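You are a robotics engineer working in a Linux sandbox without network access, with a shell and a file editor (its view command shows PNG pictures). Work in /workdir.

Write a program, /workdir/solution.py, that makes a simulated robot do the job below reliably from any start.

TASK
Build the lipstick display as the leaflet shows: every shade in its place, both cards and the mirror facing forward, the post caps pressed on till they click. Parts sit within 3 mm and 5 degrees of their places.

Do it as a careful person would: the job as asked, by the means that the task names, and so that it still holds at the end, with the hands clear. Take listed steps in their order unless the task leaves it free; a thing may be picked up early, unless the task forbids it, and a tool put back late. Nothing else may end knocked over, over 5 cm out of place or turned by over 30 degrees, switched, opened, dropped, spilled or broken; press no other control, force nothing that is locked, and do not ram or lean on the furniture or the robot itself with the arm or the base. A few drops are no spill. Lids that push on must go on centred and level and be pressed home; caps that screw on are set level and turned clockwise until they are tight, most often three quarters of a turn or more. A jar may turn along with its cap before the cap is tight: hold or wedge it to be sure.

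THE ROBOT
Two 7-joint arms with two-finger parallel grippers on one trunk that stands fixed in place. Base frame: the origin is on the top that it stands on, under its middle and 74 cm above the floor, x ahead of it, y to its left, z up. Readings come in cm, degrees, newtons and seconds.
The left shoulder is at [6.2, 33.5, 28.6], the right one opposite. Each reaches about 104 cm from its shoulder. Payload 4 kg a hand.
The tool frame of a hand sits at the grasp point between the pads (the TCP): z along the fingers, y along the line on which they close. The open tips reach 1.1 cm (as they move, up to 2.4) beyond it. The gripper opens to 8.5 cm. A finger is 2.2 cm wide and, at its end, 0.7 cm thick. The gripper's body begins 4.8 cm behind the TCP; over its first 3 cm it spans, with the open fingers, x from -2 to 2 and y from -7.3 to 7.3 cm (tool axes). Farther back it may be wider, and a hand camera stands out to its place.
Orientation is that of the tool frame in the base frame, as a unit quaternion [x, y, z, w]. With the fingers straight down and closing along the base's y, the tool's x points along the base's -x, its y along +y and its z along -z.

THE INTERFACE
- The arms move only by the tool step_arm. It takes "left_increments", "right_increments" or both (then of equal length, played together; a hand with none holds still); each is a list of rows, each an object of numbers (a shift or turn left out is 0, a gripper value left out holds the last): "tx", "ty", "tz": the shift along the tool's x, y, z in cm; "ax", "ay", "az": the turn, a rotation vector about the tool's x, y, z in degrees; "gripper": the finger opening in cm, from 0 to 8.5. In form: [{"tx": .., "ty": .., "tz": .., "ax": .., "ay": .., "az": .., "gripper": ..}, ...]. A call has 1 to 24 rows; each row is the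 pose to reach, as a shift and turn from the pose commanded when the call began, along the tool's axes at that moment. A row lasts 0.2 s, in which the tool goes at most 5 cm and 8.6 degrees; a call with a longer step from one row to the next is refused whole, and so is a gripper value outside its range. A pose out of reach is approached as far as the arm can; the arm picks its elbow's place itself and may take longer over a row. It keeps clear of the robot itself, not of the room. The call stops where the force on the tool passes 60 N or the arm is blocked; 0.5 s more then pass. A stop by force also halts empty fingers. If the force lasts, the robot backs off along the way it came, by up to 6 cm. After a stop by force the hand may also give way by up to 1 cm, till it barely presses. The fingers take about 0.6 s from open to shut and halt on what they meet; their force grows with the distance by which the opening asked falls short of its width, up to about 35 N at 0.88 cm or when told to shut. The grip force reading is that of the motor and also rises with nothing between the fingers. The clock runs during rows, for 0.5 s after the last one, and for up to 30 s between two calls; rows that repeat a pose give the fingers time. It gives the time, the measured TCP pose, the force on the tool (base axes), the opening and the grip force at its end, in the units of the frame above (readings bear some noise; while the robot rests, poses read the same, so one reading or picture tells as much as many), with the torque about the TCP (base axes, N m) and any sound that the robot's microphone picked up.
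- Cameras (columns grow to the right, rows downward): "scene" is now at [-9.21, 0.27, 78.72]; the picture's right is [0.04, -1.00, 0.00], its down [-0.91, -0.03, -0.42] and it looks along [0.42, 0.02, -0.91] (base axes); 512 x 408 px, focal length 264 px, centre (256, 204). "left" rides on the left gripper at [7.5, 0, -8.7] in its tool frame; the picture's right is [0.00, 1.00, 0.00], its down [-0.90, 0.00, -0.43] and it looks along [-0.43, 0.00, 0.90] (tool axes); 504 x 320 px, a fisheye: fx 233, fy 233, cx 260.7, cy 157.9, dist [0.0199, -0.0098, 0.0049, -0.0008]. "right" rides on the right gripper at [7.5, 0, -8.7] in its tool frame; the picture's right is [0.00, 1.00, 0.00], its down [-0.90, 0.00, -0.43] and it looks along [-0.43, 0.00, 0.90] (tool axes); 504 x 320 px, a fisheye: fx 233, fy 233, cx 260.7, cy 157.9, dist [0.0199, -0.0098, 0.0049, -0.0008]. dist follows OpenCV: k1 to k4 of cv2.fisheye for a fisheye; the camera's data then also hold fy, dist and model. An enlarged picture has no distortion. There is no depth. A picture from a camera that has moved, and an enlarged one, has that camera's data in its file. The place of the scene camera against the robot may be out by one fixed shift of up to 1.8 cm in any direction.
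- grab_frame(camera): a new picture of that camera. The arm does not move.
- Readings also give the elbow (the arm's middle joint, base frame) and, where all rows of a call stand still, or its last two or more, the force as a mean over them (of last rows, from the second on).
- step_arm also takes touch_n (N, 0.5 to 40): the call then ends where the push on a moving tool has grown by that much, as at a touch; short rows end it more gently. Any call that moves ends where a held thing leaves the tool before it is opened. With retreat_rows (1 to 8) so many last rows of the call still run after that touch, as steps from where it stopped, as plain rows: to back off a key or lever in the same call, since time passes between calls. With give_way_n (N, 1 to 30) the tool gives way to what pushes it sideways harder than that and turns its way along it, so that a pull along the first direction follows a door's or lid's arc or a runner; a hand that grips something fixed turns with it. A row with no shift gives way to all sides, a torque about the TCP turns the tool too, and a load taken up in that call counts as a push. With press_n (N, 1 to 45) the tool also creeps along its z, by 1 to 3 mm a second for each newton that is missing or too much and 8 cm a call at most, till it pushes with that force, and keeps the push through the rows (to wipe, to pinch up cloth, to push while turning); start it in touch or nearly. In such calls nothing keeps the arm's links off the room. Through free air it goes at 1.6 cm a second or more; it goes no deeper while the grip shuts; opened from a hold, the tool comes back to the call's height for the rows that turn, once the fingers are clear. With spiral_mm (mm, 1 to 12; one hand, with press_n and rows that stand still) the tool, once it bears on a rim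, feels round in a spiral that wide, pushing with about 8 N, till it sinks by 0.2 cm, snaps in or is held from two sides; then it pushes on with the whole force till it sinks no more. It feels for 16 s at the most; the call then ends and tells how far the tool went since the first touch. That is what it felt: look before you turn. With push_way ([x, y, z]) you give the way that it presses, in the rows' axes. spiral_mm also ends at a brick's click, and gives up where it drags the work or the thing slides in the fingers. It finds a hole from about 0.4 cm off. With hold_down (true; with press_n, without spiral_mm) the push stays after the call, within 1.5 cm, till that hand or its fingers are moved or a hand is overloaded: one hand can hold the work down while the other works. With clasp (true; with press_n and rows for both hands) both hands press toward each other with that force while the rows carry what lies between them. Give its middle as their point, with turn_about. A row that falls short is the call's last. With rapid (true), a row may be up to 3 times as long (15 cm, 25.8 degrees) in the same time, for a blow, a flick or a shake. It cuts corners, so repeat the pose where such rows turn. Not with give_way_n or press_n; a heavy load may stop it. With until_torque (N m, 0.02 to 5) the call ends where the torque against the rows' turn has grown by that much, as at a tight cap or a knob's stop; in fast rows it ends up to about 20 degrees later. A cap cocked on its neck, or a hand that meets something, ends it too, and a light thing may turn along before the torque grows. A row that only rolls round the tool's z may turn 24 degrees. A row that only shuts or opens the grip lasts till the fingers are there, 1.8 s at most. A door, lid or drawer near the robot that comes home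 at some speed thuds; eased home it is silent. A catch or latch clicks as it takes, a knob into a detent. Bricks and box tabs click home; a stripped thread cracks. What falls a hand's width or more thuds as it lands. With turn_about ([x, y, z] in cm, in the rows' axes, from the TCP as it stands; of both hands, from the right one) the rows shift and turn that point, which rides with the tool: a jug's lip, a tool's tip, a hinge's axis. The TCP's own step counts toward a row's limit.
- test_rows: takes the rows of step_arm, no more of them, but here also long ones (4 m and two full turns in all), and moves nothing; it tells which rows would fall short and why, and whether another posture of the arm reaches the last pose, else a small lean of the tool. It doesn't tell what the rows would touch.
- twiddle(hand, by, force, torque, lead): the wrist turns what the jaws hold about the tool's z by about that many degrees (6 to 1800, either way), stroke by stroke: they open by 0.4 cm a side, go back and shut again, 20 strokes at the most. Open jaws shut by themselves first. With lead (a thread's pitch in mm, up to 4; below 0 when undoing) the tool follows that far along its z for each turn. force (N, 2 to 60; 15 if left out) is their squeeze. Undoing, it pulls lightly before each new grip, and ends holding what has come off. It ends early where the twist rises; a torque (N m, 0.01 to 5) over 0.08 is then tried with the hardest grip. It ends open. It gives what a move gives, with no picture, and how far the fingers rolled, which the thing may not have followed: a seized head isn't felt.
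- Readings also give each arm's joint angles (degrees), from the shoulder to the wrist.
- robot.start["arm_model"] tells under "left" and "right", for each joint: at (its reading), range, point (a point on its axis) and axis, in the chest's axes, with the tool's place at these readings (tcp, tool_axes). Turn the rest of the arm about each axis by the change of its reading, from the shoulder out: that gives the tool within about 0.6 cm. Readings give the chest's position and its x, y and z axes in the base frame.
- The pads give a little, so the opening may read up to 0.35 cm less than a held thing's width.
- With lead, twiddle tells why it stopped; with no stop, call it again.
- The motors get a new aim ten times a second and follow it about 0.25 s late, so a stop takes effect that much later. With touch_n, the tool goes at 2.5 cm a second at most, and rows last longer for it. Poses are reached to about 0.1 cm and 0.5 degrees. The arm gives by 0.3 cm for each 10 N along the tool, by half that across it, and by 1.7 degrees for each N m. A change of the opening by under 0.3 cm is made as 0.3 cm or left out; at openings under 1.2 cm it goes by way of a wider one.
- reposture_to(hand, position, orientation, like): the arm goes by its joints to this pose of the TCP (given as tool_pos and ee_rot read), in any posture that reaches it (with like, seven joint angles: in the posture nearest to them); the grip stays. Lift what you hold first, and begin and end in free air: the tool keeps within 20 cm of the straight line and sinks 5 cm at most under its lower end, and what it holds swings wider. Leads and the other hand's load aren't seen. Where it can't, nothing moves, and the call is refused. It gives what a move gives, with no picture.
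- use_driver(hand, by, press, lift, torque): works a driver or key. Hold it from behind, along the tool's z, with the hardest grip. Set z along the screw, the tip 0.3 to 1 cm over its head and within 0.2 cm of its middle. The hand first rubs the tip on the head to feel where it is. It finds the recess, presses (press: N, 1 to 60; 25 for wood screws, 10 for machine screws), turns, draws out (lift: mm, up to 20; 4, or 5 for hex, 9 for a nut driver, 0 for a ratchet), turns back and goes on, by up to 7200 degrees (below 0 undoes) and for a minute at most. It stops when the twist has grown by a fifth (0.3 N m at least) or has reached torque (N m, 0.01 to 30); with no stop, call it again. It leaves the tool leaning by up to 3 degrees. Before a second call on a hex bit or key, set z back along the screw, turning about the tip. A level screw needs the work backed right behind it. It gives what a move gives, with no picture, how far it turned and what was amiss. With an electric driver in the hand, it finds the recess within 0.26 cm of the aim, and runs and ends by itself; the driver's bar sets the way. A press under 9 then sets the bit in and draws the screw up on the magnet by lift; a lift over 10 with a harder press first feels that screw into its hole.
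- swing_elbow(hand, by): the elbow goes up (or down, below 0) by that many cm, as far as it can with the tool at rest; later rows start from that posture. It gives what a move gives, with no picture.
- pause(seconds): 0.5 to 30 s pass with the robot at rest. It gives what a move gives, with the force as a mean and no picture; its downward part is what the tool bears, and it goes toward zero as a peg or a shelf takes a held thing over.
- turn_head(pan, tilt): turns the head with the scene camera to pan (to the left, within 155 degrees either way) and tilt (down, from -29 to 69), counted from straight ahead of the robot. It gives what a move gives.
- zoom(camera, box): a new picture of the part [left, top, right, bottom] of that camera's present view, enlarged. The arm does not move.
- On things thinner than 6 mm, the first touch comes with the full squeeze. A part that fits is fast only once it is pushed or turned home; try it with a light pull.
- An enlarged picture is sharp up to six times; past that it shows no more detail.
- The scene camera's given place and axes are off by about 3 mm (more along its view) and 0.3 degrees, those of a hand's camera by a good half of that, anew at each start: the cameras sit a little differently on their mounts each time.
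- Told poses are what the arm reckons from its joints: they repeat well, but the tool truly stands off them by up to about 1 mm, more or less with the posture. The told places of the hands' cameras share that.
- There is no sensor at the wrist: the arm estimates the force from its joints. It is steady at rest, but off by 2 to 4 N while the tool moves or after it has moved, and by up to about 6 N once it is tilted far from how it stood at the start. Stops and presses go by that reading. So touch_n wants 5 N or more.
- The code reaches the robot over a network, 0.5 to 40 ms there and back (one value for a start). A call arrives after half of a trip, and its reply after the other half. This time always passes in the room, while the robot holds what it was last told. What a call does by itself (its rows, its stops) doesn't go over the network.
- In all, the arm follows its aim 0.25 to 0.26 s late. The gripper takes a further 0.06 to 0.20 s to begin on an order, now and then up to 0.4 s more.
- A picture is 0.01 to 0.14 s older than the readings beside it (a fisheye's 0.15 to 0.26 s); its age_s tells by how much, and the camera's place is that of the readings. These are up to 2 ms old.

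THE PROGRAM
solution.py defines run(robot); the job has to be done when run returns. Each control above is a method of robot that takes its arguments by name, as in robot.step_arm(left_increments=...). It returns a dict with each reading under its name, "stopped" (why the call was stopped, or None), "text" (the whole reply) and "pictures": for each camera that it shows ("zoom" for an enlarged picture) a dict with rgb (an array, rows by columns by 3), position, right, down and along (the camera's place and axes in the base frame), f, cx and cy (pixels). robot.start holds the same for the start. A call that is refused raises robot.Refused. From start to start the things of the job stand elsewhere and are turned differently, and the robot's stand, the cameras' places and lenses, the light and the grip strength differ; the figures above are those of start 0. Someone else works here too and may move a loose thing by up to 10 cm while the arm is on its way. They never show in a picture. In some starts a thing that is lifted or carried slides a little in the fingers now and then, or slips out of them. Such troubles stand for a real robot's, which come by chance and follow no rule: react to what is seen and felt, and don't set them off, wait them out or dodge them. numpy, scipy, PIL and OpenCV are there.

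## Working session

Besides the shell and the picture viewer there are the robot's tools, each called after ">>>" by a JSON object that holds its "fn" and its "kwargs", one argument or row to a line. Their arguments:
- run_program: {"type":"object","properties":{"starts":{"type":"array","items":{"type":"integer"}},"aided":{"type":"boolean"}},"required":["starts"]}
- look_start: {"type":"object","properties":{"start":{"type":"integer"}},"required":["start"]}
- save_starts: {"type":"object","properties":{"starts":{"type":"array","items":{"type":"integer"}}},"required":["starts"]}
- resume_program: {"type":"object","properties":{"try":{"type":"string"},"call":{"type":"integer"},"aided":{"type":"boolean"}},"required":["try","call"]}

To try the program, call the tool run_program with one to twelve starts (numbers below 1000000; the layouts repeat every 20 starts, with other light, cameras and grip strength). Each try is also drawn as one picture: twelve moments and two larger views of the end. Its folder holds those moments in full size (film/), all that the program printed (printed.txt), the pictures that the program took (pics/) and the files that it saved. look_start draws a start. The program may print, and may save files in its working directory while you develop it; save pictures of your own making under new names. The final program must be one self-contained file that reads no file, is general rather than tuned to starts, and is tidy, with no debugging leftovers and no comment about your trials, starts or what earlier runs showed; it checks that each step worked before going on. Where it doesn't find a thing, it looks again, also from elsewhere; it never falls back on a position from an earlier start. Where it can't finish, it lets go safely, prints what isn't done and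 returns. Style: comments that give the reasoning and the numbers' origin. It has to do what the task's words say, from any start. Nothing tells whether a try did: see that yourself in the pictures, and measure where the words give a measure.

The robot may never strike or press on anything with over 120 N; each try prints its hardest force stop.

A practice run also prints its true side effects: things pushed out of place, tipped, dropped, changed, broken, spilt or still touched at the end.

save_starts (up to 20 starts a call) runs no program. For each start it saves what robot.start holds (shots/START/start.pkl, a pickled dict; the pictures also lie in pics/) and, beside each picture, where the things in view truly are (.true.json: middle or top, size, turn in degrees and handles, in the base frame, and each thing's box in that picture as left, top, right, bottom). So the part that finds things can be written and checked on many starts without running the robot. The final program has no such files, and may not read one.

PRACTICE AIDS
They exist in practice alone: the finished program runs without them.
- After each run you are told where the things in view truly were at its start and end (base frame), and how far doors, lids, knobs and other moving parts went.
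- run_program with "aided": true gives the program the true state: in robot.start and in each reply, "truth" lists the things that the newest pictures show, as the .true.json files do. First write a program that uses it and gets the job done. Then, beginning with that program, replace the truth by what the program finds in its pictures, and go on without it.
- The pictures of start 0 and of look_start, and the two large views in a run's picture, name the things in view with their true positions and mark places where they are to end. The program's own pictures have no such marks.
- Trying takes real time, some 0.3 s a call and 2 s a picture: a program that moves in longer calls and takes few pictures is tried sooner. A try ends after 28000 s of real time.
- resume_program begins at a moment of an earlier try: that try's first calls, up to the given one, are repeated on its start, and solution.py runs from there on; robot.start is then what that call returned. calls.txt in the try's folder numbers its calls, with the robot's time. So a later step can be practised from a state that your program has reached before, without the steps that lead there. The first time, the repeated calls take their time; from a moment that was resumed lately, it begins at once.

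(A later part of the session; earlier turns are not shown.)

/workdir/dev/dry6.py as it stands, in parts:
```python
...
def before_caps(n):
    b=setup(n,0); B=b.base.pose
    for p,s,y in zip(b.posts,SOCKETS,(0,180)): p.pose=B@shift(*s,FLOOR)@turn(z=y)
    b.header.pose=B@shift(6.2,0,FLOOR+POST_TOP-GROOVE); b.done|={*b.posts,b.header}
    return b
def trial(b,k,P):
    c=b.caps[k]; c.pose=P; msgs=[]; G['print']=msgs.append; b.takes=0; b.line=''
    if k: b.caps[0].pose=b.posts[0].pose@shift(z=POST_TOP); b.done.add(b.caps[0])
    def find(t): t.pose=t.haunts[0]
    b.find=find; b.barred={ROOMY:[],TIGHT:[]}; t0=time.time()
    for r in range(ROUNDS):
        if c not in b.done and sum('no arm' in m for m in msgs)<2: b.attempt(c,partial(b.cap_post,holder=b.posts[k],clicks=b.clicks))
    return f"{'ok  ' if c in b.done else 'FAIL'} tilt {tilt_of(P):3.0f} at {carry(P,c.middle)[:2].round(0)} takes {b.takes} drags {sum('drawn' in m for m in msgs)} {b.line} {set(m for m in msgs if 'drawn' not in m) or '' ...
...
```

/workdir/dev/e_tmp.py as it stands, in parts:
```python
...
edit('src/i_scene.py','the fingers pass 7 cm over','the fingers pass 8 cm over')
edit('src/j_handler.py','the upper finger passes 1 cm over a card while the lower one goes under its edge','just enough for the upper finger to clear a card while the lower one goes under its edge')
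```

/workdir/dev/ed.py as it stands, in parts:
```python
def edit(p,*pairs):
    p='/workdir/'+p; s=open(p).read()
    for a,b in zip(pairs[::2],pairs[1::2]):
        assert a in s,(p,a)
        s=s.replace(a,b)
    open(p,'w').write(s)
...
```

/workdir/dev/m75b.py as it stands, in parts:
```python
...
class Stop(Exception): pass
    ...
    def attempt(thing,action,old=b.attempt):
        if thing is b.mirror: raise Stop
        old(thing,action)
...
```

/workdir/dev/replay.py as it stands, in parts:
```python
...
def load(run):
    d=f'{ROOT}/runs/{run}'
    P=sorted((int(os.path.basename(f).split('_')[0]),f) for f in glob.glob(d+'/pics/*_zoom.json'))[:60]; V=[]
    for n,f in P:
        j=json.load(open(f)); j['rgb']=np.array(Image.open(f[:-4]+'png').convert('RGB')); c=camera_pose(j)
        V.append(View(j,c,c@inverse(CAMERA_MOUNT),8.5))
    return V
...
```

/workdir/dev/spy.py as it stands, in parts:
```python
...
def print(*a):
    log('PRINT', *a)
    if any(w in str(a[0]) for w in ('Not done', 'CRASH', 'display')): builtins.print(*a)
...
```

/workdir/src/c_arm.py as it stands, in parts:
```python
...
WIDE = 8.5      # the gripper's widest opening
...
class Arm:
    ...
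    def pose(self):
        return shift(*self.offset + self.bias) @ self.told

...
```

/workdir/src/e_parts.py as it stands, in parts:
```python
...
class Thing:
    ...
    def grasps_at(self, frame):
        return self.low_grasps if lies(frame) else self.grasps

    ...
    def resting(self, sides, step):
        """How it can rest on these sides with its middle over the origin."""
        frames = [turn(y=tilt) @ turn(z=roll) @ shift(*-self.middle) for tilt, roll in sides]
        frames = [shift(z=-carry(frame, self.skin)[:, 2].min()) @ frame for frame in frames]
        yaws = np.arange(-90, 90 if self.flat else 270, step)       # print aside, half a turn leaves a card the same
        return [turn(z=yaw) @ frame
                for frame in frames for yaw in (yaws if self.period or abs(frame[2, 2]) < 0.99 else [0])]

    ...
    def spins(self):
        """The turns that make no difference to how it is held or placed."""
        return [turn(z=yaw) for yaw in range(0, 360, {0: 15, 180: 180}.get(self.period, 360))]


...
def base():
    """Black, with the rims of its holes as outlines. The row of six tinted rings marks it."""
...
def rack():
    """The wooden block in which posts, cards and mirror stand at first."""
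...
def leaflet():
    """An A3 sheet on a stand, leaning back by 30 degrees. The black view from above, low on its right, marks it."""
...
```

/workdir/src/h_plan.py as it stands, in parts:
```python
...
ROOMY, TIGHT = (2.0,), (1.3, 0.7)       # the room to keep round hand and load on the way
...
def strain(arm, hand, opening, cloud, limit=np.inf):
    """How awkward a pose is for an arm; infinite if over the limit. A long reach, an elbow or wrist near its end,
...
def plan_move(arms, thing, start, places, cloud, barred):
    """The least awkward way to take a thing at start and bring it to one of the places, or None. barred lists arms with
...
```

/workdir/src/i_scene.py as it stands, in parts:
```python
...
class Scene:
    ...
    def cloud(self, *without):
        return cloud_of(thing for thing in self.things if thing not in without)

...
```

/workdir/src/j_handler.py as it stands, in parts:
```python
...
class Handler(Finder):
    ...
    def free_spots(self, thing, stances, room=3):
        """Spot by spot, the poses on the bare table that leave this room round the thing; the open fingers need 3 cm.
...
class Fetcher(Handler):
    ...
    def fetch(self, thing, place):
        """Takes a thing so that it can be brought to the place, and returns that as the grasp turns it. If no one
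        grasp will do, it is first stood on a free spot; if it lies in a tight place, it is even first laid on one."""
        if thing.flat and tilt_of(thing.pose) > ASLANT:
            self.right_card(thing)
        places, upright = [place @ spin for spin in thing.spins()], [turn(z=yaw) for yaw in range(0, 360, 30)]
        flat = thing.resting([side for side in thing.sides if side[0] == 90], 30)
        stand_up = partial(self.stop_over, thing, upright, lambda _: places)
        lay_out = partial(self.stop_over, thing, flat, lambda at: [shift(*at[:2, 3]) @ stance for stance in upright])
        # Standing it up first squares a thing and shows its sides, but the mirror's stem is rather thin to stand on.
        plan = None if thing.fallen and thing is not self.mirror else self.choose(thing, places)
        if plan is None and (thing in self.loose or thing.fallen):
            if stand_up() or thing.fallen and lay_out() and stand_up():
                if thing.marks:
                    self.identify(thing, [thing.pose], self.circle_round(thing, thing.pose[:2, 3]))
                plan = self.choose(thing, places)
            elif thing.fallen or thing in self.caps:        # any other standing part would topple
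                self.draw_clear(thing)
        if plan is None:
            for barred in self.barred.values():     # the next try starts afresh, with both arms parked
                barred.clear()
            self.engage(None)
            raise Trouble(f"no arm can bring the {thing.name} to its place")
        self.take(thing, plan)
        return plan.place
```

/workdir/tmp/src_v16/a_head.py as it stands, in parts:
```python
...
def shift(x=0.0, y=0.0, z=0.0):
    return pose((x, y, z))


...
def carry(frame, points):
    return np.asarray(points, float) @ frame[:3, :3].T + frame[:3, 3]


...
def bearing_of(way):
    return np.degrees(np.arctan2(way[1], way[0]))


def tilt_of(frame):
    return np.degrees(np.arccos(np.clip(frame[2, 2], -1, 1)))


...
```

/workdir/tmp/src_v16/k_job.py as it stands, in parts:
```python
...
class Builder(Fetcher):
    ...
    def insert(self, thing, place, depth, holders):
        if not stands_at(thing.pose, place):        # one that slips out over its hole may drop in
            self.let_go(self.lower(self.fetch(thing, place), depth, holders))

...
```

```bash
cd /workdir && cat > dev/c2.py <<'E'
from dry6 import *
for name in sys.argv[3:]:
    n,k,P=pickle.load(open(f'{ROOT}/tmp/cap_1_{name}.pkl','rb'))
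    b=before_caps(n); c=b.caps[k]; c.pose=P; b.barred={ROOMY:[],TIGHT:[]}
    def find(t): t.pose=t.haunts[0]
    b.find=find; G['print']=print
    print(name,'base',b.base.pose[:2,3].round(0),'rack',b.rack.pose[:2,3].round(0),'leaflet',b.leaflet.pose[:2,3].round(0))
    ocg=b.can_go
    def cg(arm,stops,*a,**kw):
        r=ocg(arm,stops,*a,**kw); print('   can_go',arm.side,[ (s[:3,3].round(0).tolist(),round(180-tilt_of(s))) for s in stops],a[2:3],r); return r
    b.can_go=cg
    for r in range(3):
        print(' round',r,carry(c.pose,c.middle).round(1),round(bearing_of(c.pose[:3,2])))
        b.attempt(c,partial(b.cap_post,holder=b.posts[k],clicks=b.clicks))
        if c in b.done: break
E
cd dev && (time python c2.py 1 1 4_0 12_1 > ../tmp/o1.txt & python c2.py 1 1 3_2 9_0 > ../tmp/o2.txt; wait); cat ../tmp/o1.txt ../tmp/o2.txt | cut -c1-200 | head -150
```

```text
4_0 base [23. -6.] rack [33. 27.] leaflet [ 36. -34.]
 round 0 [36.3  3.1  1.1] 120
   can_go left [([37.0, 3.0, 4.0], 10), ([39.0, -0.0, 3.0], 50)] ((2.0,),) True
   can_go right [([37.0, 3.0, 4.0], 10), ([37.0, -3.0, 3.0], 50)] ((2.0,),) True
   can_go left [([37.0, 3.0, 4.0], 10), ([39.0, -4.0, 3.0], 50)] ((2.0,),) True
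   can_go left [([37.0, 3.0, 4.0], 10), ([37.0, 8.0, 3.0], 50)] ((2.0,),) True
   can_go left [([37.0, 3.0, 4.0], 10), ([44.0, 1.0, 3.0], 50)] ((2.0,),) True
   can_go left [([37.0, 3.0, 4.0], 10), ([44.0, -4.0, 3.0], 50)] ((2.0,),) True
   can_go right [([37.0, 3.0, 4.0], 10), ([42.0, -3.0, 3.0], 50)] ((2.0,),) True
   can_go left [([37.0, 3.0, 4.0], 10), ([18.0, 22.0, 3.0], 50)] ((2.0,),) True
   can_go left [([37.0, 3.0, 4.0], 10), ([18.0, 27.0, 3.0], 50)] ((2.0,),) True
   can_go left [([37.0, 3.0, 4.0], 10), ([21.0, 28.0, 3.0], 50)] ((2.0,),) True
   can_go left [([37.0, 3.0, 4.0], 10), ([22.0, 32.0, 3.0], 50)] ((2.0,),) True
   can_go left [([37.0, 3.0, 4.0], 10), ([22.0, 28.0, 3.0], 50)] ((2.0,),) True
   can_go left [([37.0, 3.0, 4.0], 10), ([18.0, 32.0, 3.0], 50)] ((2.0,),) True
   can_go left [([37.0, 3.0, 4.0], 10), ([17.0, 32.0, 3.0], 50)] ((2.0,),) True
   can_go left [([37.0, 3.0, 4.0], 10), ([17.0, 28.0, 3.0], 50)] ((2.0,),) True
   can_go left [([37.0, 3.0, 4.0], 10), ([22.0, 37.0, 3.0], 50)] ((2.0,),) True
   can_go left [([37.0, 3.0, 4.0], 10), ([22.0, 33.0, 3.0], 50)] ((2.0,),) True
   can_go left [([37.0, 3.0, 4.0], 10), ([17.0, 33.0, 3.0], 50)] ((2.0,),) True
   can_go left [([37.0, 3.0, 4.0], 10), ([17.0, 37.0, 3.0], 50)] ((2.0,),) True
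   can_go left [([37.0, 3.0, 4.0], 10), ([18.0, 37.0, 3.0], 50)] ((2.0,),) True
   can_go left [([37.0, 3.0, 4.0], 10), ([19.0, 36.0, 3.0], 50)] ((2.0,),) True
   can_go left [([37.0, 3.0, 4.0], 10), ([18.0, 33.0, 3.0], 50)] ((2.0,),) True
   can_go right [([37.0, 3.0, 4.0], 10), ([20.0, -46.0, 3.0], 50)] ((2.0,),) True
   can_go right [([37.0, 3.0, 4.0], 10), ([15.0, -46.0, 3.0], 50)] ((2.0,),) True
   can_go right [([37.0, 3.0, 4.0], 10), ([16.0, -47.0, 3.0], 50)] ((2.0,),) True
   can_go left [([36.0, 4.0, 8.0], 20)] ((2.0, 1.3, 0.7),) True
Trouble: the post cap lay out of the fingers' reach and has been drawn aside.
 round 1 [39.3  3.1  1.1] 120
   can_go left [([39.0, 3.0, 4.0], 10), ([39.0, -0.0, 3.0], 50)] ((2.0,),) True
   can_go left [([39.0, 4.0, 3.0], 25), ([38.0, 1.0, 3.0], 30)] ((2.0,),) True
   can_go left [([39.0, 4.0, 3.0], 25), ([38.0, 1.0, 3.0], 30)] ((2.0,),) True
   can_go left [([39.0, 4.0, 3.0], 25), ([38.0, 4.0, 3.0], 30)] ((2.0,),) True
   can_go left [([39.0, 4.0, 3.0], 25), ([38.0, 5.0, 3.0], 30)] ((2.0,),) True
   can_go left [([39.0, 4.0, 3.0], 25), ([38.0, 6.0, 3.0], 30)] ((2.0,),) True
   can_go left [([39.0, 4.0, 3.0], 25), ([38.0, 6.0, 3.0], 30)] ((2.0,),) True
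   can_go left [([39.0, 4.0, 3.0], 25), ([38.0, -4.0, 3.0], 30)] ((2.0,),) True
   can_go left [([39.0, 4.0, 3.0], 25), ([38.0, -4.0, 3.0], 30)] ((2.0,),) True
   can_go right [([39.0, 3.0, 4.0], 10), ([37.0, -3.0, 3.0], 50)] ((2.0,),) True
   can_go left [([39.0, 4.0, 3.0], 25), ([43.0, -0.0, 3.0], 30)] ((2.0,),) True
   can_go left [([39.0, 4.0, 3.0], 25), ([43.0, 1.0, 3.0], 30)] ((2.0,),) True
   can_go left [([39.0, 4.0, 3.0], 25), ([43.0, 1.0, 3.0], 30)] ((2.0,),) True
   can_go right [([39.0, 4.0, 3.0], 25), ([42.0, 1.0, 3.0], 30)] ((2.0,),) True
   can_go right [([39.0, 4.0, 3.0], 25), ([41.0, 1.0, 3.0], 30)] ((2.0,),) True
   can_go left [([39.0, 4.0, 3.0], 25), ([43.0, 6.0, 3.0], 30)] ((2.0,),) True
   can_go left [([39.0, 4.0, 3.0], 25), ([43.0, 5.0, 3.0], 30)] ((2.0,),) True
   can_go left [([39.0, 3.0, 4.0], 10), ([37.0, 8.0, 3.0], 50)] ((2.0,),) True
   can_go left [([39.0, 4.0, 3.0], 25), ([38.0, 10.0, 3.0], 30)] ((2.0,),) True
   can_go left [([39.0, 3.0, 4.0], 10), ([44.0, -4.0, 3.0], 50)] ((2.0,),) True
   can_go left [([39.0, 4.0, 3.0], 25), ([43.0, -4.0, 3.0], 30)] ((2.0,),) True
   can_go right [([39.0, 4.0, 3.0], 25), ([42.0, -4.0, 3.0], 30)] ((2.0,),) True
   can_go left [([39.0, 4.0, 3.0], 25), ([43.0, -5.0, 3.0], 30)] ((2.0,),) False
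   can_go left [([39.0, 4.0, 3.0], 25)] ((2.0,),) True
   can_go right [([39.0, 4.0, 3.0], 25), ([43.0, -5.0, 3.0], 30)] ((2.0,),) False
   can_go right [([39.0, 4.0, 3.0], 25)] ((2.0,),) True
   can_go left [([39.0, 4.0, 3.0], 25), ([43.0, -5.0, 3.0], 30)] ((1.3, 0.7),) False
   can_go left [([39.0, 4.0, 3.0], 25)] ((1.3, 0.7),) True
   can_go right [([39.0, 4.0, 3.0], 25), ([43.0, -5.0, 3.0], 30)] ((1.3, 0.7),) False
   can_go right [([39.0, 4.0, 3.0], 25)] ((1.3, 0.7),) True
   can_go left [([39.0, 4.0, 3.0], 25), ([21.0, 14.0, 3.0], 30)] ((2.0,),) True
   can_go right [([39.0, 4.0, 3.0], 25), ([22.0, 16.0, 3.0], 30)] ((2.0,),) True
   can_go right [([39.0, 4.0, 3.0], 25), ([21.0, 15.0, 3.0], 30)] ((2.0,),) True
   can_go left [([39.0, 4.0, 3.0], 25), ([22.0, 14.0, 3.0], 30)] ((2.0,),) True
   can_go left [([39.0, 4.0, 3.0], 25), ([21.0, 14.0, 3.0], 30)] ((2.0,),) True
   can_go right [([39.0, 4.0, 3.0], 25), ([23.0, 16.0, 3.0], 30)] ((2.0,),) True
   can_go right [([39.0, 4.0, 3.0], 25), ([18.0, 16.0, 3.0], 30)] ((2.0,),) True
   can_go right [([39.0, 4.0, 3.0], 25), ([16.0, 15.0, 3.0], 30)] ((2.0,),) True
   can_go left [([39.0, 4.0, 3.0], 25), ([17.0, 14.0, 3.0], 30)] ((2.0,),) True
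   can_go left [([39.0, 4.0, 3.0], 25), ([16.0, 14.0, 3.0], 30)] ((2.0,),) True
   can_go left [([39.0, 4.0, 3.0], 25), ([13.0, 15.0, 3.0], 30)] ((2.0,),) True
   can_go left [([39.0, 4.0, 3.0], 25), ([13.0, 14.0, 3.0], 30)] ((2.0,),) True
   can_go left [([39.0, 4.0, 3.0], 25), ([13.0, 14.0, 3.0], 30)] ((2.0,),) True
   can_go right [([39.0, 4.0, 3.0], 25), ([13.0, 16.0, 3.0], 30)] ((2.0,),) True
   can_go left [([39.0, 4.0, 3.0], 25), ([17.0, 19.0, 3.0], 30)] ((2.0,),) True
   can_go left [([39.0, 4.0, 3.0], 25), ([18.0, 21.0, 3.0], 30)] ((2.0,),) True
   can_go left [([39.0, 3.0, 4.0], 10), ([18.0, 22.0, 3.0], 50)] ((2.0,),) True
   can_go left [([39.0, 4.0, 3.0], 25), ([16.0, 19.0, 3.0], 30)] ((2.0,),) True
   can_go left [([39.0, 4.0, 3.0], 25), ([18.0, 19.0, 3.0], 30)] ((2.0,),) True
   can_go right [([39.0, 4.0, 3.0], 25), ([16.0, 20.0, 3.0], 30)] ((2.0,),) True
   can_go left [([39.0, 4.0, 3.0], 25), ([22.0, 24.0, 3.0], 30)] ((2.0,),) True
   can_go left [([39.0, 4.0, 3.0], 25), ([23.0, 24.0, 3.0], 30)] ((2.0,),) True
   can_go left [([39.0, 4.0, 3.0], 25), ([23.0, 26.0, 3.0], 30)] ((2.0,),) True
   can_go left [([39.0, 4.0, 3.0], 25), ([23.0, 26.0, 3.0], 30)] ((2.0,),) True
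   can_go left [([39.0, 4.0, 3.0], 25), ([17.0, 24.0, 3.0], 30)] ((2.0,),) True
   can_go left [([39.0, 4.0, 3.0], 25), ([18.0, 24.0, 3.0], 30)] ((2.0,),) True
   can_go left [([39.0, 4.0, 3.0], 25), ([18.0, 26.0, 3.0], 30)] ((2.0,),) True
   can_go left [([39.0, 3.0, 4.0], 10), ([18.0, 27.0, 3.0], 50)] ((2.0,),) True
   can_go right [([39.0, 4.0, 3.0], 25), ([16.0, 24.0, 3.0], 30)] ((2.0,),) False
   can_go right [([39.0, 4.0, 3.0], 25)] ((2.0,),) True
   can_go right [([39.0, 4.0, 3.0], 25), ([16.0, 24.0, 3.0], 30)] ((1.3, 0.7),) False
   can_go right [([39.0, 4.0, 3.0], 25)] ((1.3, 0.7),) True
   can_go left [([39.0, 3.0, 4.0], 10), ([21.0, 28.0, 3.0], 50)] ((2.0,),) True
   can_go left [([39.0, 3.0, 4.0], 10), ([22.0, 32.0, 3.0], 50)] ((2.0,),) True
   can_go left [([39.0, 3.0, 4.0], 10), ([22.0, 28.0, 3.0], 50)] ((2.0,),) True
   can_go left [([39.0, 4.0, 3.0], 25), ([23.0, 30.0, 3.0], 30)] ((2.0,),) True
   can_go left [([39.0, 4.0, 3.0], 25), ([23.0, 31.0, 3.0], 30)] ((2.0,),) True
   can_go left [([39.0, 4.0, 3.0], 25), ([23.0, 31.0, 3.0], 30)] ((2.0,),) True
   can_go left [([39.0, 3.0, 4.0], 10), ([18.0, 32.0, 3.0], 50)] ((2.0,),) True
   can_go left [([39.0, 4.0, 3.0], 25), ([18.0, 30.0, 3.0], 30)] ((2.0,),) True
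   can_go left [([39.0, 4.0, 3.0], 25), ([18.0, 29.0, 3.0], 30)] ((2.0,),) True
   can_go left [([39.0, 4.0, 3.0], 25), ([18.0, 31.0, 3.0], 30)] ((2.0,),) True
   can_go left [([39.0, 4.0, 3.0], 25), ([18.0, 29.0, 3.0], 30)] ((2.0,),) True
   can_go left [([39.0, 3.0, 4.0], 10), ([17.0, 32.0, 3.0], 50)] ((2.0,),) True
   can_go left [([39.0, 3.0, 4.0], 10), ([17.0, 28.0, 3.0], 50)] ((2.0,),) True
   can_go left [([39.0, 3.0, 4.0], 10), ([22.0, 37.0, 3.0], 50)] ((2.0,),) True
   can_go left [([39.0, 3.0, 4.0], 10), ([22.0, 33.0, 3.0], 50)] ((2.0,),) True
   can_go left [([39.0, 4.0, 3.0], 25), ([23.0, 36.0, 3.0], 30)] ((2.0,),) True
   can_go left [([39.0, 4.0, 3.0], 25), ([23.0, 35.0, 3.0], 30)] ((2.0,),) True
   can_go right [([39.0, 4.0, 3.0], 25), ([21.0, 34.0, 3.0], 30)] ((2.0,),) True
   can_go left [([39.0, 4.0, 3.0], 25), ([23.0, 34.0, 3.0], 30)] ((2.0,),) True
   can_go left [([39.0, 4.0, 3.0], 25), ([23.0, 36.0, 3.0], 30)] ((2.0,),) True
   can_go left [([39.0, 4.0, 3.0], 25), ([23.0, 34.0, 3.0], 30)] ((2.0,),) True
   can_go left [([39.0, 3.0, 4.0], 10), ([17.0, 33.0, 3.0], 50)] ((2.0,),) True
   can_go left [([39.0, 3.0, 4.0], 10), ([17.0, 37.0, 3.0], 50)] ((2.0,),) True
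   can_go left [([39.0, 3.0, 4.0], 10), ([18.0, 37.0, 3.0], 50)] ((2.0,),) True
   can_go left [([39.0, 3.0, 4.0], 10), ([19.0, 36.0, 3.0], 50)] ((2.0,),) True
   can_go left [([39.0, 4.0, 3.0], 25), ([18.0, 34.0, 3.0], 30)] ((2.0,),) True
   can_go left [([39.0, 4.0, 3.0], 25), ([18.0, 35.0, 3.0], 30)] ((2.0,),) True
   can_go right [([39.0, 4.0, 3.0], 25), ([18.0, 34.0, 3.0], 30)] ((2.0,),) True
   can_go right [([39.0, 3.0, 4.0], 10), ([20.0, -46.0, 3.0], 50)] ((2.0,),) True
   can_go right [([39.0, 4.0, 3.0], 25), ([21.0, -46.0, 3.0], 30)] ((2.0,),) True
   can_go right [([39.0, 3.0, 4.0], 10), ([15.0, -46.0, 3.0], 50)] ((2.0,),) True
   can_go right [([39.0, 3.0, 4.0], 10), ([16.0, -47.0, 3.0], 50)] ((2.0,),) True
   can_go right [([39.0, 4.0, 3.0], 25), ([17.0, -46.0, 3.0], 30)] ((2.0,),) True
   can_go right [([39.0, 4.0, 3.0], 25), ([18.0, -46.0, 3.0], 30)] ((2.0,),) True
   can_go right [([39.0, 4.0, 3.0], 25), ([18.0, -45.0, 3.0], 30)] ((2.0,),) True
   can_go left [([39.0, 4.0, 8.0], 20)] ((2.0, 1.3, 0.7),) True
Trouble: the post cap lay out of the fingers' reach and has been drawn aside.
 round 2 [39.3  6.1  1.1] 120
   can_go left [([39.0, 7.0, 3.0], 25), ([38.0, 4.0, 3.0], 30)] ((2.0,),) True
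   can_go left [([39.0, 7.0, 3.0], 25), ([38.0, 5.0, 3.0], 30)] ((2.0,),) True
   can_go left [([39.0, 7.0, 3.0], 25), ([38.0, 6.0, 3.0], 30)] ((2.0,),) True
   can_go left [([39.0, 7.0, 3.0], 25), ([38.0, 6.0, 3.0], 30)] ((2.0,),) True
   can_go left [([39.0, 6.0, 4.0], 10), ([39.0, -0.0, 3.0], 50)] ((2.0,),) True
   can_go left [([39.0, 7.0, 3.0], 25), ([38.0, 1.0, 3.0], 30)] ((2.0,),) True
   can_go left [([39.0, 7.0, 3.0], 25), ([38.0, 1.0, 3.0], 30)] ((2.0,),) True
   can_go left [([39.0, 6.0, 4.0], 10), ([37.0, 8.0, 3.0], 50)] ((2.0,),) True
   can_go left [([39.0, 7.0, 3.0], 25), ([38.0, 10.0, 3.0], 30)] ((2.0,),) True
   can_go left [([39.0, 7.0, 3.0], 25), ([43.0, 6.0, 3.0], 30)] ((2.0,),) True
   can_go left [([39.0, 7.0, 3.0], 25), ([43.0, 5.0, 3.0], 30)] ((2.0,),) True
   can_go left [([39.0, 7.0, 3.0], 25), ([38.0, -4.0, 3.0], 30)] ((2.0,),) True
   can_go left [([39.0, 7.0, 3.0], 25), ([38.0, -4.0, 3.0], 30)] ((2.0,),) True
   can_go right [([39.0, 6.0, 4.0], 10), ([37.0, -3.0, 3.0], 50)] ((2.0,),) True
   can_go left [([39.0, 7.0, 3.0], 25), ([43.0, -0.0, 3.0], 30)] ((2.0,),) True
   can_go left [([39.0, 7.0, 3.0], 25), ([43.0, 1.0, 3.0], 30)] ((2.0,),) True
   can_go left [([39.0, 7.0, 3.0], 25), ([43.0, 1.0, 3.0], 30)] ((2.0,),) True
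   can_go right [([39.0, 7.0, 3.0], 25), ([42.0, 1.0, 3.0], 30)] ((2.0,),) True
   can_go right [([39.0, 7.0, 3.0], 25), ([41.0, 1.0, 3.0], 30)] ((2.0,),) True
   can_go left [([39.0, 6.0, 4.0], 10), ([44.0, -4.0, 3.0], 50)] ((2.0,),) True
real	1m17.901s
user	1m17.350s
sys	0m0.071s
```

```bash
cd /workdir && grep -v "can_go" tmp/o1.txt tmp/o2.txt; awk '/^3_2/,/^9_0/' tmp/o2.txt | cut -c1-150 | head -70
```

```text
tmp/o1.txt:4_0 base [23. -6.] rack [33. 27.] leaflet [ 36. -34.]
tmp/o1.txt: round 0 [36.3  3.1  1.1] 120
tmp/o1.txt:Trouble: the post cap lay out of the fingers' reach and has been drawn aside.
tmp/o1.txt: round 1 [39.3  3.1  1.1] 120
tmp/o1.txt:Trouble: the post cap lay out of the fingers' reach and has been drawn aside.
tmp/o1.txt: round 2 [39.3  6.1  1.1] 120
tmp/o1.txt:Trouble: the post cap lay out of the fingers' reach and has been drawn aside.
tmp/o1.txt:12_1 base [33. -6.] rack [42. 26.] leaflet [ 53. -40.]
tmp/o1.txt: round 0 [22.2 25.6  1.1] 85
tmp/o1.txt:Trouble: the post cap lay out of the fingers' reach and has been drawn aside.
tmp/o1.txt: round 1 [16.2 25.6  1.1] 85
tmp/o1.txt:Trouble: the post cap lay out of the fingers' reach and has been drawn aside.
tmp/o1.txt: round 2 [14.7 23.   1.1] 85
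tmp/o1.txt:Trouble: the post cap lay out of the fingers' reach and has been drawn aside.
tmp/o2.txt:3_2 base [33. -1.] rack [42. 32.] leaflet [ 43. -28.]
tmp/o2.txt: round 0 [31.  33.1  1.2] 8
tmp/o2.txt:Trouble: the post cap lay out of the fingers' reach and has been drawn aside.
tmp/o2.txt: round 1 [33.6 34.6  1.2] 8
tmp/o2.txt:Trouble: the post cap lay out of the fingers' reach and has been drawn aside.
tmp/o2.txt: round 2 [33.6 37.6  1.2] 8
tmp/o2.txt:Trouble: the post cap lay out of the fingers' reach and has been drawn aside.
tmp/o2.txt:9_0 base [28. -6.] rack [37. 26.] leaflet [ 44. -42.]
tmp/o2.txt: round 0 [ 16.5 -13.5   1.1] 0
tmp/o2.txt:Trouble: the post cap lay out of the fingers' reach and has been drawn aside.
tmp/o2.txt: round 1 [ 10.5 -13.5   1.1] 0
tmp/o2.txt:Trouble: the post cap lay out of the fingers' reach and has been drawn aside.
tmp/o2.txt: round 2 [  7.9 -12.    1.1] 0
tmp/o2.txt:Trouble: the post cap lay out of the fingers' reach and has been drawn aside.
3_2 base [33. -1.] rack [42. 32.] leaflet [ 43. -28.]
 round 0 [31.  33.1  1.2] 8
   can_go left [([31.0, 33.0, 8.0], 20)] ((2.0, 1.3, 0.7),) True
Trouble: the post cap lay out of the fingers' reach and has been drawn aside.
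 round 1 [33.6 34.6  1.2] 8
   can_go left [([33.0, 35.0, 8.0], 20)] ((2.0, 1.3, 0.7),) True
Trouble: the post cap lay out of the fingers' reach and has been drawn aside.
 round 2 [33.6 37.6  1.2] 8
   can_go left [([33.0, 38.0, 8.0], 20)] ((2.0, 1.3, 0.7),) True
Trouble: the post cap lay out of the fingers' reach and has been drawn aside.
9_0 base [28. -6.] rack [37. 26.] leaflet [ 44. -42.]
```

```bash
cd /workdir && cat > dev/c3.py <<'E'
from dry6 import *
n,k,P=pickle.load(open(f'{ROOT}/tmp/cap_1_3_2.pkl','rb'))
b=before_caps(n); c=b.caps[k]; b.barred={ROOMY:[],TIGHT:[]}
for xy in ((33.6,34.6),(33.6,37.6),(45.6,50.6)):
    c.pose=shift(*(xy-carry(P,c.middle)[:2]))@P; cloud=b.cloud(c)
    print(xy,[(i,round(180-tilt_of(g.hand)),j,a.side[0],round(s,1), round(180-tilt_of(c.pose@sp@g.hand))) for i,g in enumerate(c.grasps_at(c.pose)) for j,sp in enumerate(c.spins()) for a in b.arms if (s:=strain(a,c.pose@sp@g.hand,min(g.width+2,WIDE),cloud))<np.inf])
    flat=c.resting([(90,0)],30)
    poses=next(b.free_spots(c,flat))
    print(len(poses),poses[0][:3,3],[(i,round(180-tilt_of(g.hand)),j,a.side[0],round(s,1)) for i,g in enumerate(c.low_grasps) for j,p in enumerate(poses) for a in b.arms if (s:=strain(a,p@g.hand,3,cloud))<np.inf][:30])
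    print(plan_move(b.arms,c,c.pose,poses,cloud,[]))
E
cd dev && python c3.py 1 1
```

```text
(33.6, 34.6) [(7, 90, 12, 'l', np.float64(3.3), 17)]
12 [27.  21.1  1.2] [(0, 45, 9, 'r', np.float64(1.6)), (2, 60, 1, 'r', np.float64(1.5)), (2, 60, 3, 'r', np.float64(1.6)), (2, 60, 7, 'r', np.float64(5.6)), (2, 60, 9, 'r', np.float64(1.5)), (4, 70, 0, 'l', np.float64(1.1)), (4, 70, 0, 'r', np.float64(1.2)), (4, 70, 1, 'r', np.float64(1.3)), (4, 70, 2, 'r', np.float64(1.4)), (4, 70, 3, 'r', np.float64(1.6)), (4, 70, 4, 'l', np.float64(1.1)), (4, 70, 4, 'r', np.float64(1.7)), (4, 70, 6, 'r', np.float64(3.0)), (4, 70, 7, 'r', np.float64(1.6)), (4, 70, 8, 'r', np.float64(4.5)), (4, 70, 9, 'r', np.float64(1.4)), (4, 70, 10, 'r', np.float64(1.3)), (4, 70, 11, 'r', np.float64(1.1)), (6, 90, 0, 'r', np.float64(1.2)), (6, 90, 1, 'r', np.float64(1.2)), (6, 90, 2, 'r', np.float64(1.3)), (6, 90, 3, 'r', np.float64(1.4)), (6, 90, 4, 'r', np.float64(1.6)), (6, 90, 6, 'r', np.float64(1.7)), (6, 90, 7, 'r', np.float64(1.5)), (6, 90, 8, 'r', np.float64(1.4)), (6, 90, 9, 'r', np.float64(1.3)), (6, 90, 10, 'r', np.float64(1.2)), (6, 90, 11, 'r', np.float64(1.1)), (8, 120, 3, 'r', np.float64(1.2))]
None
(33.6, 37.6) [(7, 90, 12, 'l', np.float64(3.3), 17)]
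12 [27.  21.1  1.2] [(0, 45, 9, 'r', np.float64(1.6)), (2, 60, 1, 'r', np.float64(1.5)), (2, 60, 3, 'r', np.float64(1.6)), (2, 60, 7, 'r', np.float64(5.6)), (2, 60, 9, 'r', np.float64(1.5)), (4, 70, 0, 'l', np.float64(1.1)), (4, 70, 0, 'r', np.float64(1.2)), (4, 70, 1, 'r', np.float64(1.3)), (4, 70, 2, 'r', np.float64(1.4)), (4, 70, 3, 'r', np.float64(1.6)), (4, 70, 4, 'l', np.float64(1.1)), (4, 70, 4, 'r', np.float64(1.7)), (4, 70, 6, 'r', np.float64(3.0)), (4, 70, 7, 'r', np.float64(1.6)), (4, 70, 8, 'r', np.float64(4.5)), (4, 70, 9, 'r', np.float64(1.4)), (4, 70, 10, 'r', np.float64(1.3)), (4, 70, 11, 'r', np.float64(1.1)), (6, 90, 0, 'r', np.float64(1.2)), (6, 90, 1, 'r', np.float64(1.2)), (6, 90, 2, 'r', np.float64(1.3)), (6, 90, 3, 'r', np.float64(1.4)), (6, 90, 4, 'r', np.float64(1.6)), (6, 90, 6, 'r', np.float64(1.7)), (6, 90, 7, 'r', np.float64(1.5)), (6, 90, 8, 'r', np.float64(1.4)), (6, 90, 9, 'r', np.float64(1.3)), (6, 90, 10, 'r', np.float64(1.2)), (6, 90, 11, 'r', np.float64(1.1)), (8, 120, 3, 'r', np.float64(1.2))]
None
(45.6, 50.6) [(7, 90, 12, 'l', np.float64(0.9), 17), (8, 120, 0, 'l', np.float64(1.4), 13), (9, 120, 12, 'l', np.float64(0.9), 13)]
1 [30.9 20.   1.2] [(4, 70, 0, 'r', np.float64(4.2)), (6, 90, 0, 'l', np.float64(1.1)), (6, 90, 0, 'r', np.float64(1.5)), (8, 120, 0, 'r', np.float64(1.3)), (10, 140, 0, 'r', np.float64(2.2)), (12, 90, 0, 'l', np.float64(0.9)), (12, 90, 0, 'r', np.float64(1.2)), (13, 90, 0, 'l', np.float64(0.7)), (13, 90, 0, 'r', np.float64(1.8))]
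None
```

```bash
cd /workdir && python - <<'E'
import sys; sys.path.insert(0,'dev')
from ed import edit
edit('src/j_handler.py','''        flat = thing.resting([side for side in thing.sides if side[0] == 90], 30)
''','''        # A round thing lies the same when it is rolled over, but the hand's camera is then at its other end.
        flat = thing.resting([side for side in thing.sides if side[0] == 90] + [(90, 180)] * (not thing.period), 30)
''')
E
cat > dev/c4.py <<'E'
from dry6 import *
for name in sys.argv[3:]:
    n,k,P=pickle.load(open(f'{ROOT}/tmp/cap_1_{name}.pkl','rb'))
    b=before_caps(n); print(name,trial(b,k,P),flush=True)
E
cd dev && (time python c4.py 1 1 4_0 10_0 12_1 4_2 18_2 3_0 > ../tmp/o1.txt & python c4.py 1 1 3_2 9_0 19_0 5_1 7_0 17_1 > ../tmp/o2.txt; wait); cat ../tmp/o1.txt ../tmp/o2.txt
```

```text
4_0 FAIL tilt 142 at [36.  3.] takes 1 drags 1  r120:3 {'Trouble: the right arm finds no free way.'} 35s
10_0 ok   tilt 107 at [ 38. -18.] takes 3 drags 1  r120:3 r45:3 r0:3  14s
12_1 ok   tilt 142 at [22. 26.] takes 3 drags 1  r140:7 r45:3 r0:3  15s
4_2 FAIL tilt 107 at [ 33. -16.] takes 0 drags 0  {'Trouble: no arm can bring the post cap to its place.'} 17s
18_2 FAIL tilt 107 at [ 36. -23.] takes 0 drags 0  {'Trouble: no arm can bring the post cap to its place.'} 23s
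3_0 FAIL tilt 107 at [24. 40.] takes 0 drags 0  {'Trouble: no arm can bring the post cap to its place.'} 22s
3_2 ok   tilt 107 at [31. 33.] takes 3 drags 1  l90:4 r45:2 r0:3  13s
9_0 ok   tilt 180 at [ 17. -14.] takes 3 drags 1  r140:2 r45:9 r20:3  41s
19_0 FAIL tilt 180 at [32. 34.] takes 0 drags 8   139s
5_1 FAIL tilt 142 at [45. -3.] takes 0 drags 0  {'Trouble: no arm can bring the post cap to its place.'} 27s
7_0 FAIL tilt 180 at [ 9. 39.] takes 0 drags 0  {'Trouble: no arm can bring the post cap to its place.'} 27s
17_1 FAIL tilt 107 at [45.  9.] takes 0 drags 0  {'Trouble: no arm can bring the post cap to its place.'} 25s
real	2m8.015s
user	2m7.087s
sys	0m0.112s
```

```bash
cd /workdir/dev && sed -i 's/for r in range(3):/for r in range(int(os.environ.get("R",3))):/' c2.py && (R=4 python c2.py 1 1 4_0 > ../tmp/o1.txt & R=2 python c2.py 1 1 19_0 > ../tmp/o2.txt; wait); cut -c1-150 ../tmp/o1.txt | awk '!/can_go/ || NR>0' | tail -60; cut -c1-150 ../tmp/o2.txt | tail -70
```

```text
 round 0 [36.3  3.1  1.1] 120
   can_go left [([37.0, 3.0, 4.0], 10), ([39.0, -0.0, 3.0], 50)] ((2.0,),) True
   can_go right [([37.0, 3.0, 3.0], 19), ([39.0, -0.0, 3.0], 50)] ((2.0,),) True
   can_go left [([37.0, 3.0, 3.0], 19), ([38.0, 2.0, 3.0], 50)] ((2.0,),) True
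   can_go left [([37.0, 3.0, 3.0], 19), ([39.0, -4.0, 3.0], 50)] ((2.0,),) True
   can_go left [([37.0, 3.0, 3.0], 19), ([38.0, -3.0, 3.0], 50)] ((2.0,),) True
   can_go right [([37.0, 3.0, 4.0], 10), ([37.0, -3.0, 3.0], 50)] ((2.0,),) True
   can_go left [([37.0, 3.0, 4.0], 10), ([39.0, -4.0, 3.0], 50)] ((2.0,),) True
   can_go right [([37.0, 3.0, 3.0], 19), ([37.0, -3.0, 3.0], 50)] ((2.0,),) True
   can_go left [([37.0, 3.0, 4.0], 10), ([37.0, 8.0, 3.0], 50)] ((2.0,),) True
   can_go left [([37.0, 3.0, 3.0], 19), ([37.0, 8.0, 3.0], 50)] ((2.0,),) True
   can_go left [([37.0, 3.0, 4.0], 10), ([44.0, 1.0, 3.0], 50)] ((2.0,),) True
   can_go left [([37.0, 3.0, 4.0], 10), ([44.0, -4.0, 3.0], 50)] ((2.0,),) True
   can_go right [([37.0, 3.0, 3.0], 19), ([42.0, -3.0, 3.0], 50)] ((2.0,),) True
   can_go left [([37.0, 3.0, 3.0], 19), ([44.0, -4.0, 3.0], 50)] ((2.0,),) True
   can_go right [([37.0, 3.0, 4.0], 10), ([42.0, -3.0, 3.0], 50)] ((2.0,),) True
   can_go right [([37.0, 3.0, 3.0], 19), ([14.0, 16.0, 3.0], 50)] ((2.0,),) True
   can_go right [([37.0, 3.0, 3.0], 19), ([14.0, 15.0, 3.0], 50)] ((2.0,),) True
   can_go left [([37.0, 3.0, 4.0], 10), ([18.0, 22.0, 3.0], 50)] ((2.0,),) True
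   can_go left [([37.0, 3.0, 4.0], 10), ([18.0, 27.0, 3.0], 50)] ((2.0,),) True
   can_go left [([37.0, 3.0, 4.0], 10), ([21.0, 28.0, 3.0], 50)] ((2.0,),) True
   can_go left [([37.0, 3.0, 4.0], 10), ([22.0, 32.0, 3.0], 50)] ((2.0,),) True
   can_go left [([37.0, 3.0, 4.0], 10), ([22.0, 28.0, 3.0], 50)] ((2.0,),) True
   can_go left [([37.0, 3.0, 4.0], 10), ([18.0, 32.0, 3.0], 50)] ((2.0,),) True
   can_go left [([37.0, 3.0, 4.0], 10), ([17.0, 32.0, 3.0], 50)] ((2.0,),) True
   can_go left [([37.0, 3.0, 4.0], 10), ([17.0, 28.0, 3.0], 50)] ((2.0,),) True
   can_go left [([37.0, 3.0, 4.0], 10), ([22.0, 37.0, 3.0], 50)] ((2.0,),) True
   can_go left [([37.0, 3.0, 4.0], 10), ([22.0, 33.0, 3.0], 50)] ((2.0,),) True
   can_go left [([37.0, 3.0, 4.0], 10), ([17.0, 33.0, 3.0], 50)] ((2.0,),) True
   can_go left [([37.0, 3.0, 4.0], 10), ([17.0, 37.0, 3.0], 50)] ((2.0,),) True
   can_go left [([37.0, 3.0, 4.0], 10), ([18.0, 37.0, 3.0], 50)] ((2.0,),) True
   can_go left [([37.0, 3.0, 4.0], 10), ([19.0, 36.0, 3.0], 50)] ((2.0,),) True
   can_go left [([37.0, 3.0, 4.0], 10), ([18.0, 33.0, 3.0], 50)] ((2.0,),) True
   can_go right [([37.0, 3.0, 4.0], 10), ([20.0, -46.0, 3.0], 50)] ((2.0,),) True
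   can_go right [([37.0, 3.0, 4.0], 10), ([15.0, -46.0, 3.0], 50)] ((2.0,),) True
   can_go right [([37.0, 3.0, 4.0], 10), ([16.0, -47.0, 3.0], 50)] ((2.0,),) True
   can_go left [([36.0, 4.0, 8.0], 20)] ((2.0, 1.3, 0.7),) True
Trouble: the post cap lay out of the fingers' reach and has been drawn aside.
 round 1 [39.3  3.1  1.1] 120
   can_go left [([39.0, 3.0, 4.0], 10), ([39.0, -0.0, 3.0], 50)] ((2.0,),) True
   can_go left [([39.0, 4.0, 3.0], 25), ([38.0, 1.0, 3.0], 30)] ((2.0,),) True
   can_go left [([39.0, 4.0, 3.0], 25), ([38.0, 1.0, 3.0], 30)] ((2.0,),) True
   can_go left [([39.0, 4.0, 3.0], 25), ([38.0, 1.0, 3.0], 30)] ((2.0,),) True
   can_go left [([39.0, 4.0, 3.0], 25), ([38.0, 1.0, 3.0], 30)] ((2.0,),) True
   can_go right [([39.0, 3.0, 3.0], 22), ([38.0, -0.0, 3.0], 30)] ((2.0,),) True
   can_go left [([39.0, 4.0, 3.0], 25), ([37.0, -1.0, 3.0], 30)] ((2.0,),) True
   can_go left [([39.0, 4.0, 3.0], 25), ([38.0, 4.0, 3.0], 30)] ((2.0,),) True
   can_go left [([39.0, 4.0, 3.0], 25), ([38.0, 5.0, 3.0], 30)] ((2.0,),) True
   can_go left [([39.0, 4.0, 3.0], 25), ([38.0, 6.0, 3.0], 30)] ((2.0,),) True
   can_go left [([39.0, 4.0, 3.0], 25), ([38.0, 6.0, 3.0], 30)] ((2.0,),) True
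   can_go left [([39.0, 4.0, 3.0], 25), ([38.0, 6.0, 3.0], 30)] ((2.0,),) True
   can_go left [([39.0, 4.0, 3.0], 25), ([38.0, 6.0, 3.0], 30)] ((2.0,),) True
   can_go right [([39.0, 3.0, 3.0], 22), ([38.0, 4.0, 3.0], 30)] ((2.0,),) True
   can_go left [([39.0, 4.0, 3.0], 25), ([38.0, 5.0, 3.0], 30)] ((2.0,),) True
   can_go right [([39.0, 3.0, 3.0], 22), ([37.0, 6.0, 3.0], 30)] ((2.0,),) True
Trouble: the right arm finds no free way.
 round 2 [37.   5.   1.2] -90
Trouble: the right arm finds no free way.
 round 3 [37.   5.   1.2] -90
Trouble: the right arm finds no free way.
19_0 base [33.  9.] rack [42. 41.] leaflet [ 44. -24.]
 round 0 [32.2 33.7  1.1] 0
   can_go right [([31.0, 33.0, 3.0], 40), ([14.0, 11.0, 3.0], 50)] ((2.0,),) True
   can_go right [([31.0, 33.0, 3.0], 40), ([14.0, 16.0, 3.0], 50)] ((2.0,),) True
   can_go right [([31.0, 33.0, 3.0], 40), ([14.0, 15.0, 3.0], 50)] ((2.0,),) True
   can_go left [([32.0, 32.0, 3.0], 40), ([14.0, -6.0, 3.0], 50)] ((2.0,),) True
   can_go left [([32.0, 32.0, 3.0], 40), ([48.0, 22.0, 3.0], 50)] ((2.0,),) True
   can_go left [([32.0, 32.0, 3.0], 40), ([49.0, 21.0, 3.0], 50)] ((2.0,),) True
   can_go left [([32.0, 32.0, 3.0], 40), ([14.0, -11.0, 3.0], 50)] ((2.0,),) True
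   can_go left [([32.0, 32.0, 3.0], 40), ([14.0, -10.0, 3.0], 50)] ((2.0,),) True
   can_go right [([31.0, 33.0, 3.0], 40), ([19.0, 39.0, 3.0], 50)] ((2.0,),) True
   can_go right [([31.0, 33.0, 3.0], 40), ([19.0, 39.0, 3.0], 50)] ((2.0,),) True
   can_go right [([31.0, 33.0, 3.0], 40), ([23.0, 43.0, 3.0], 50)] ((2.0,),) False
   can_go right [([31.0, 33.0, 3.0], 40)] ((2.0,),) True
   can_go right [([31.0, 33.0, 3.0], 40), ([23.0, 43.0, 3.0], 50)] ((1.3, 0.7),) False
   can_go right [([31.0, 33.0, 3.0], 40)] ((1.3, 0.7),) True
   can_go left [([32.0, 32.0, 3.0], 40), ([14.0, -14.0, 3.0], 50)] ((2.0,),) True
   can_go left [([32.0, 32.0, 3.0], 40), ([14.0, -16.0, 3.0], 50)] ((2.0,),) True
   can_go right [([31.0, 33.0, 3.0], 40), ([10.0, -15.0, 3.0], 50)] ((2.0,),) False
   can_go right [([31.0, 33.0, 3.0], 40)] ((2.0,),) True
   can_go right [([31.0, 33.0, 3.0], 40), ([10.0, -15.0, 3.0], 50)] ((1.3, 0.7),) False
   can_go right [([31.0, 33.0, 3.0], 40)] ((1.3, 0.7),) True
   can_go left [([32.0, 33.0, 8.0], 40)] ((2.0, 1.3, 0.7),) True
Trouble: the post cap lay out of the fingers' reach and has been drawn aside.
 round 1 [29.6 35.2  1.1] 0
   can_go left [([29.0, 37.0, 3.0], 40), ([14.0, -6.0, 3.0], 50)] ((2.0,),) True
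   can_go left [([29.0, 37.0, 3.0], 40), ([48.0, 22.0, 3.0], 50)] ((2.0,),) True
   can_go left [([29.0, 37.0, 3.0], 40), ([49.0, 21.0, 3.0], 50)] ((2.0,),) True
   can_go left [([29.0, 37.0, 3.0], 40), ([14.0, -11.0, 3.0], 50)] ((2.0,),) True
   can_go left [([29.0, 37.0, 3.0], 40), ([14.0, -10.0, 3.0], 50)] ((2.0,),) True
   can_go right [([30.0, 34.0, 3.0], 40), ([19.0, 39.0, 3.0], 50)] ((2.0,),) True
   can_go left [([29.0, 37.0, 3.0], 40), ([14.0, -14.0, 3.0], 50)] ((2.0,),) True
   can_go left [([29.0, 37.0, 3.0], 40), ([14.0, -16.0, 3.0], 50)] ((2.0,),) True
   can_go left [([29.0, 34.0, 8.0], 40)] ((2.0, 1.3, 0.7),) True
Trouble: the post cap lay out of the fingers' reach and has been drawn aside.
```

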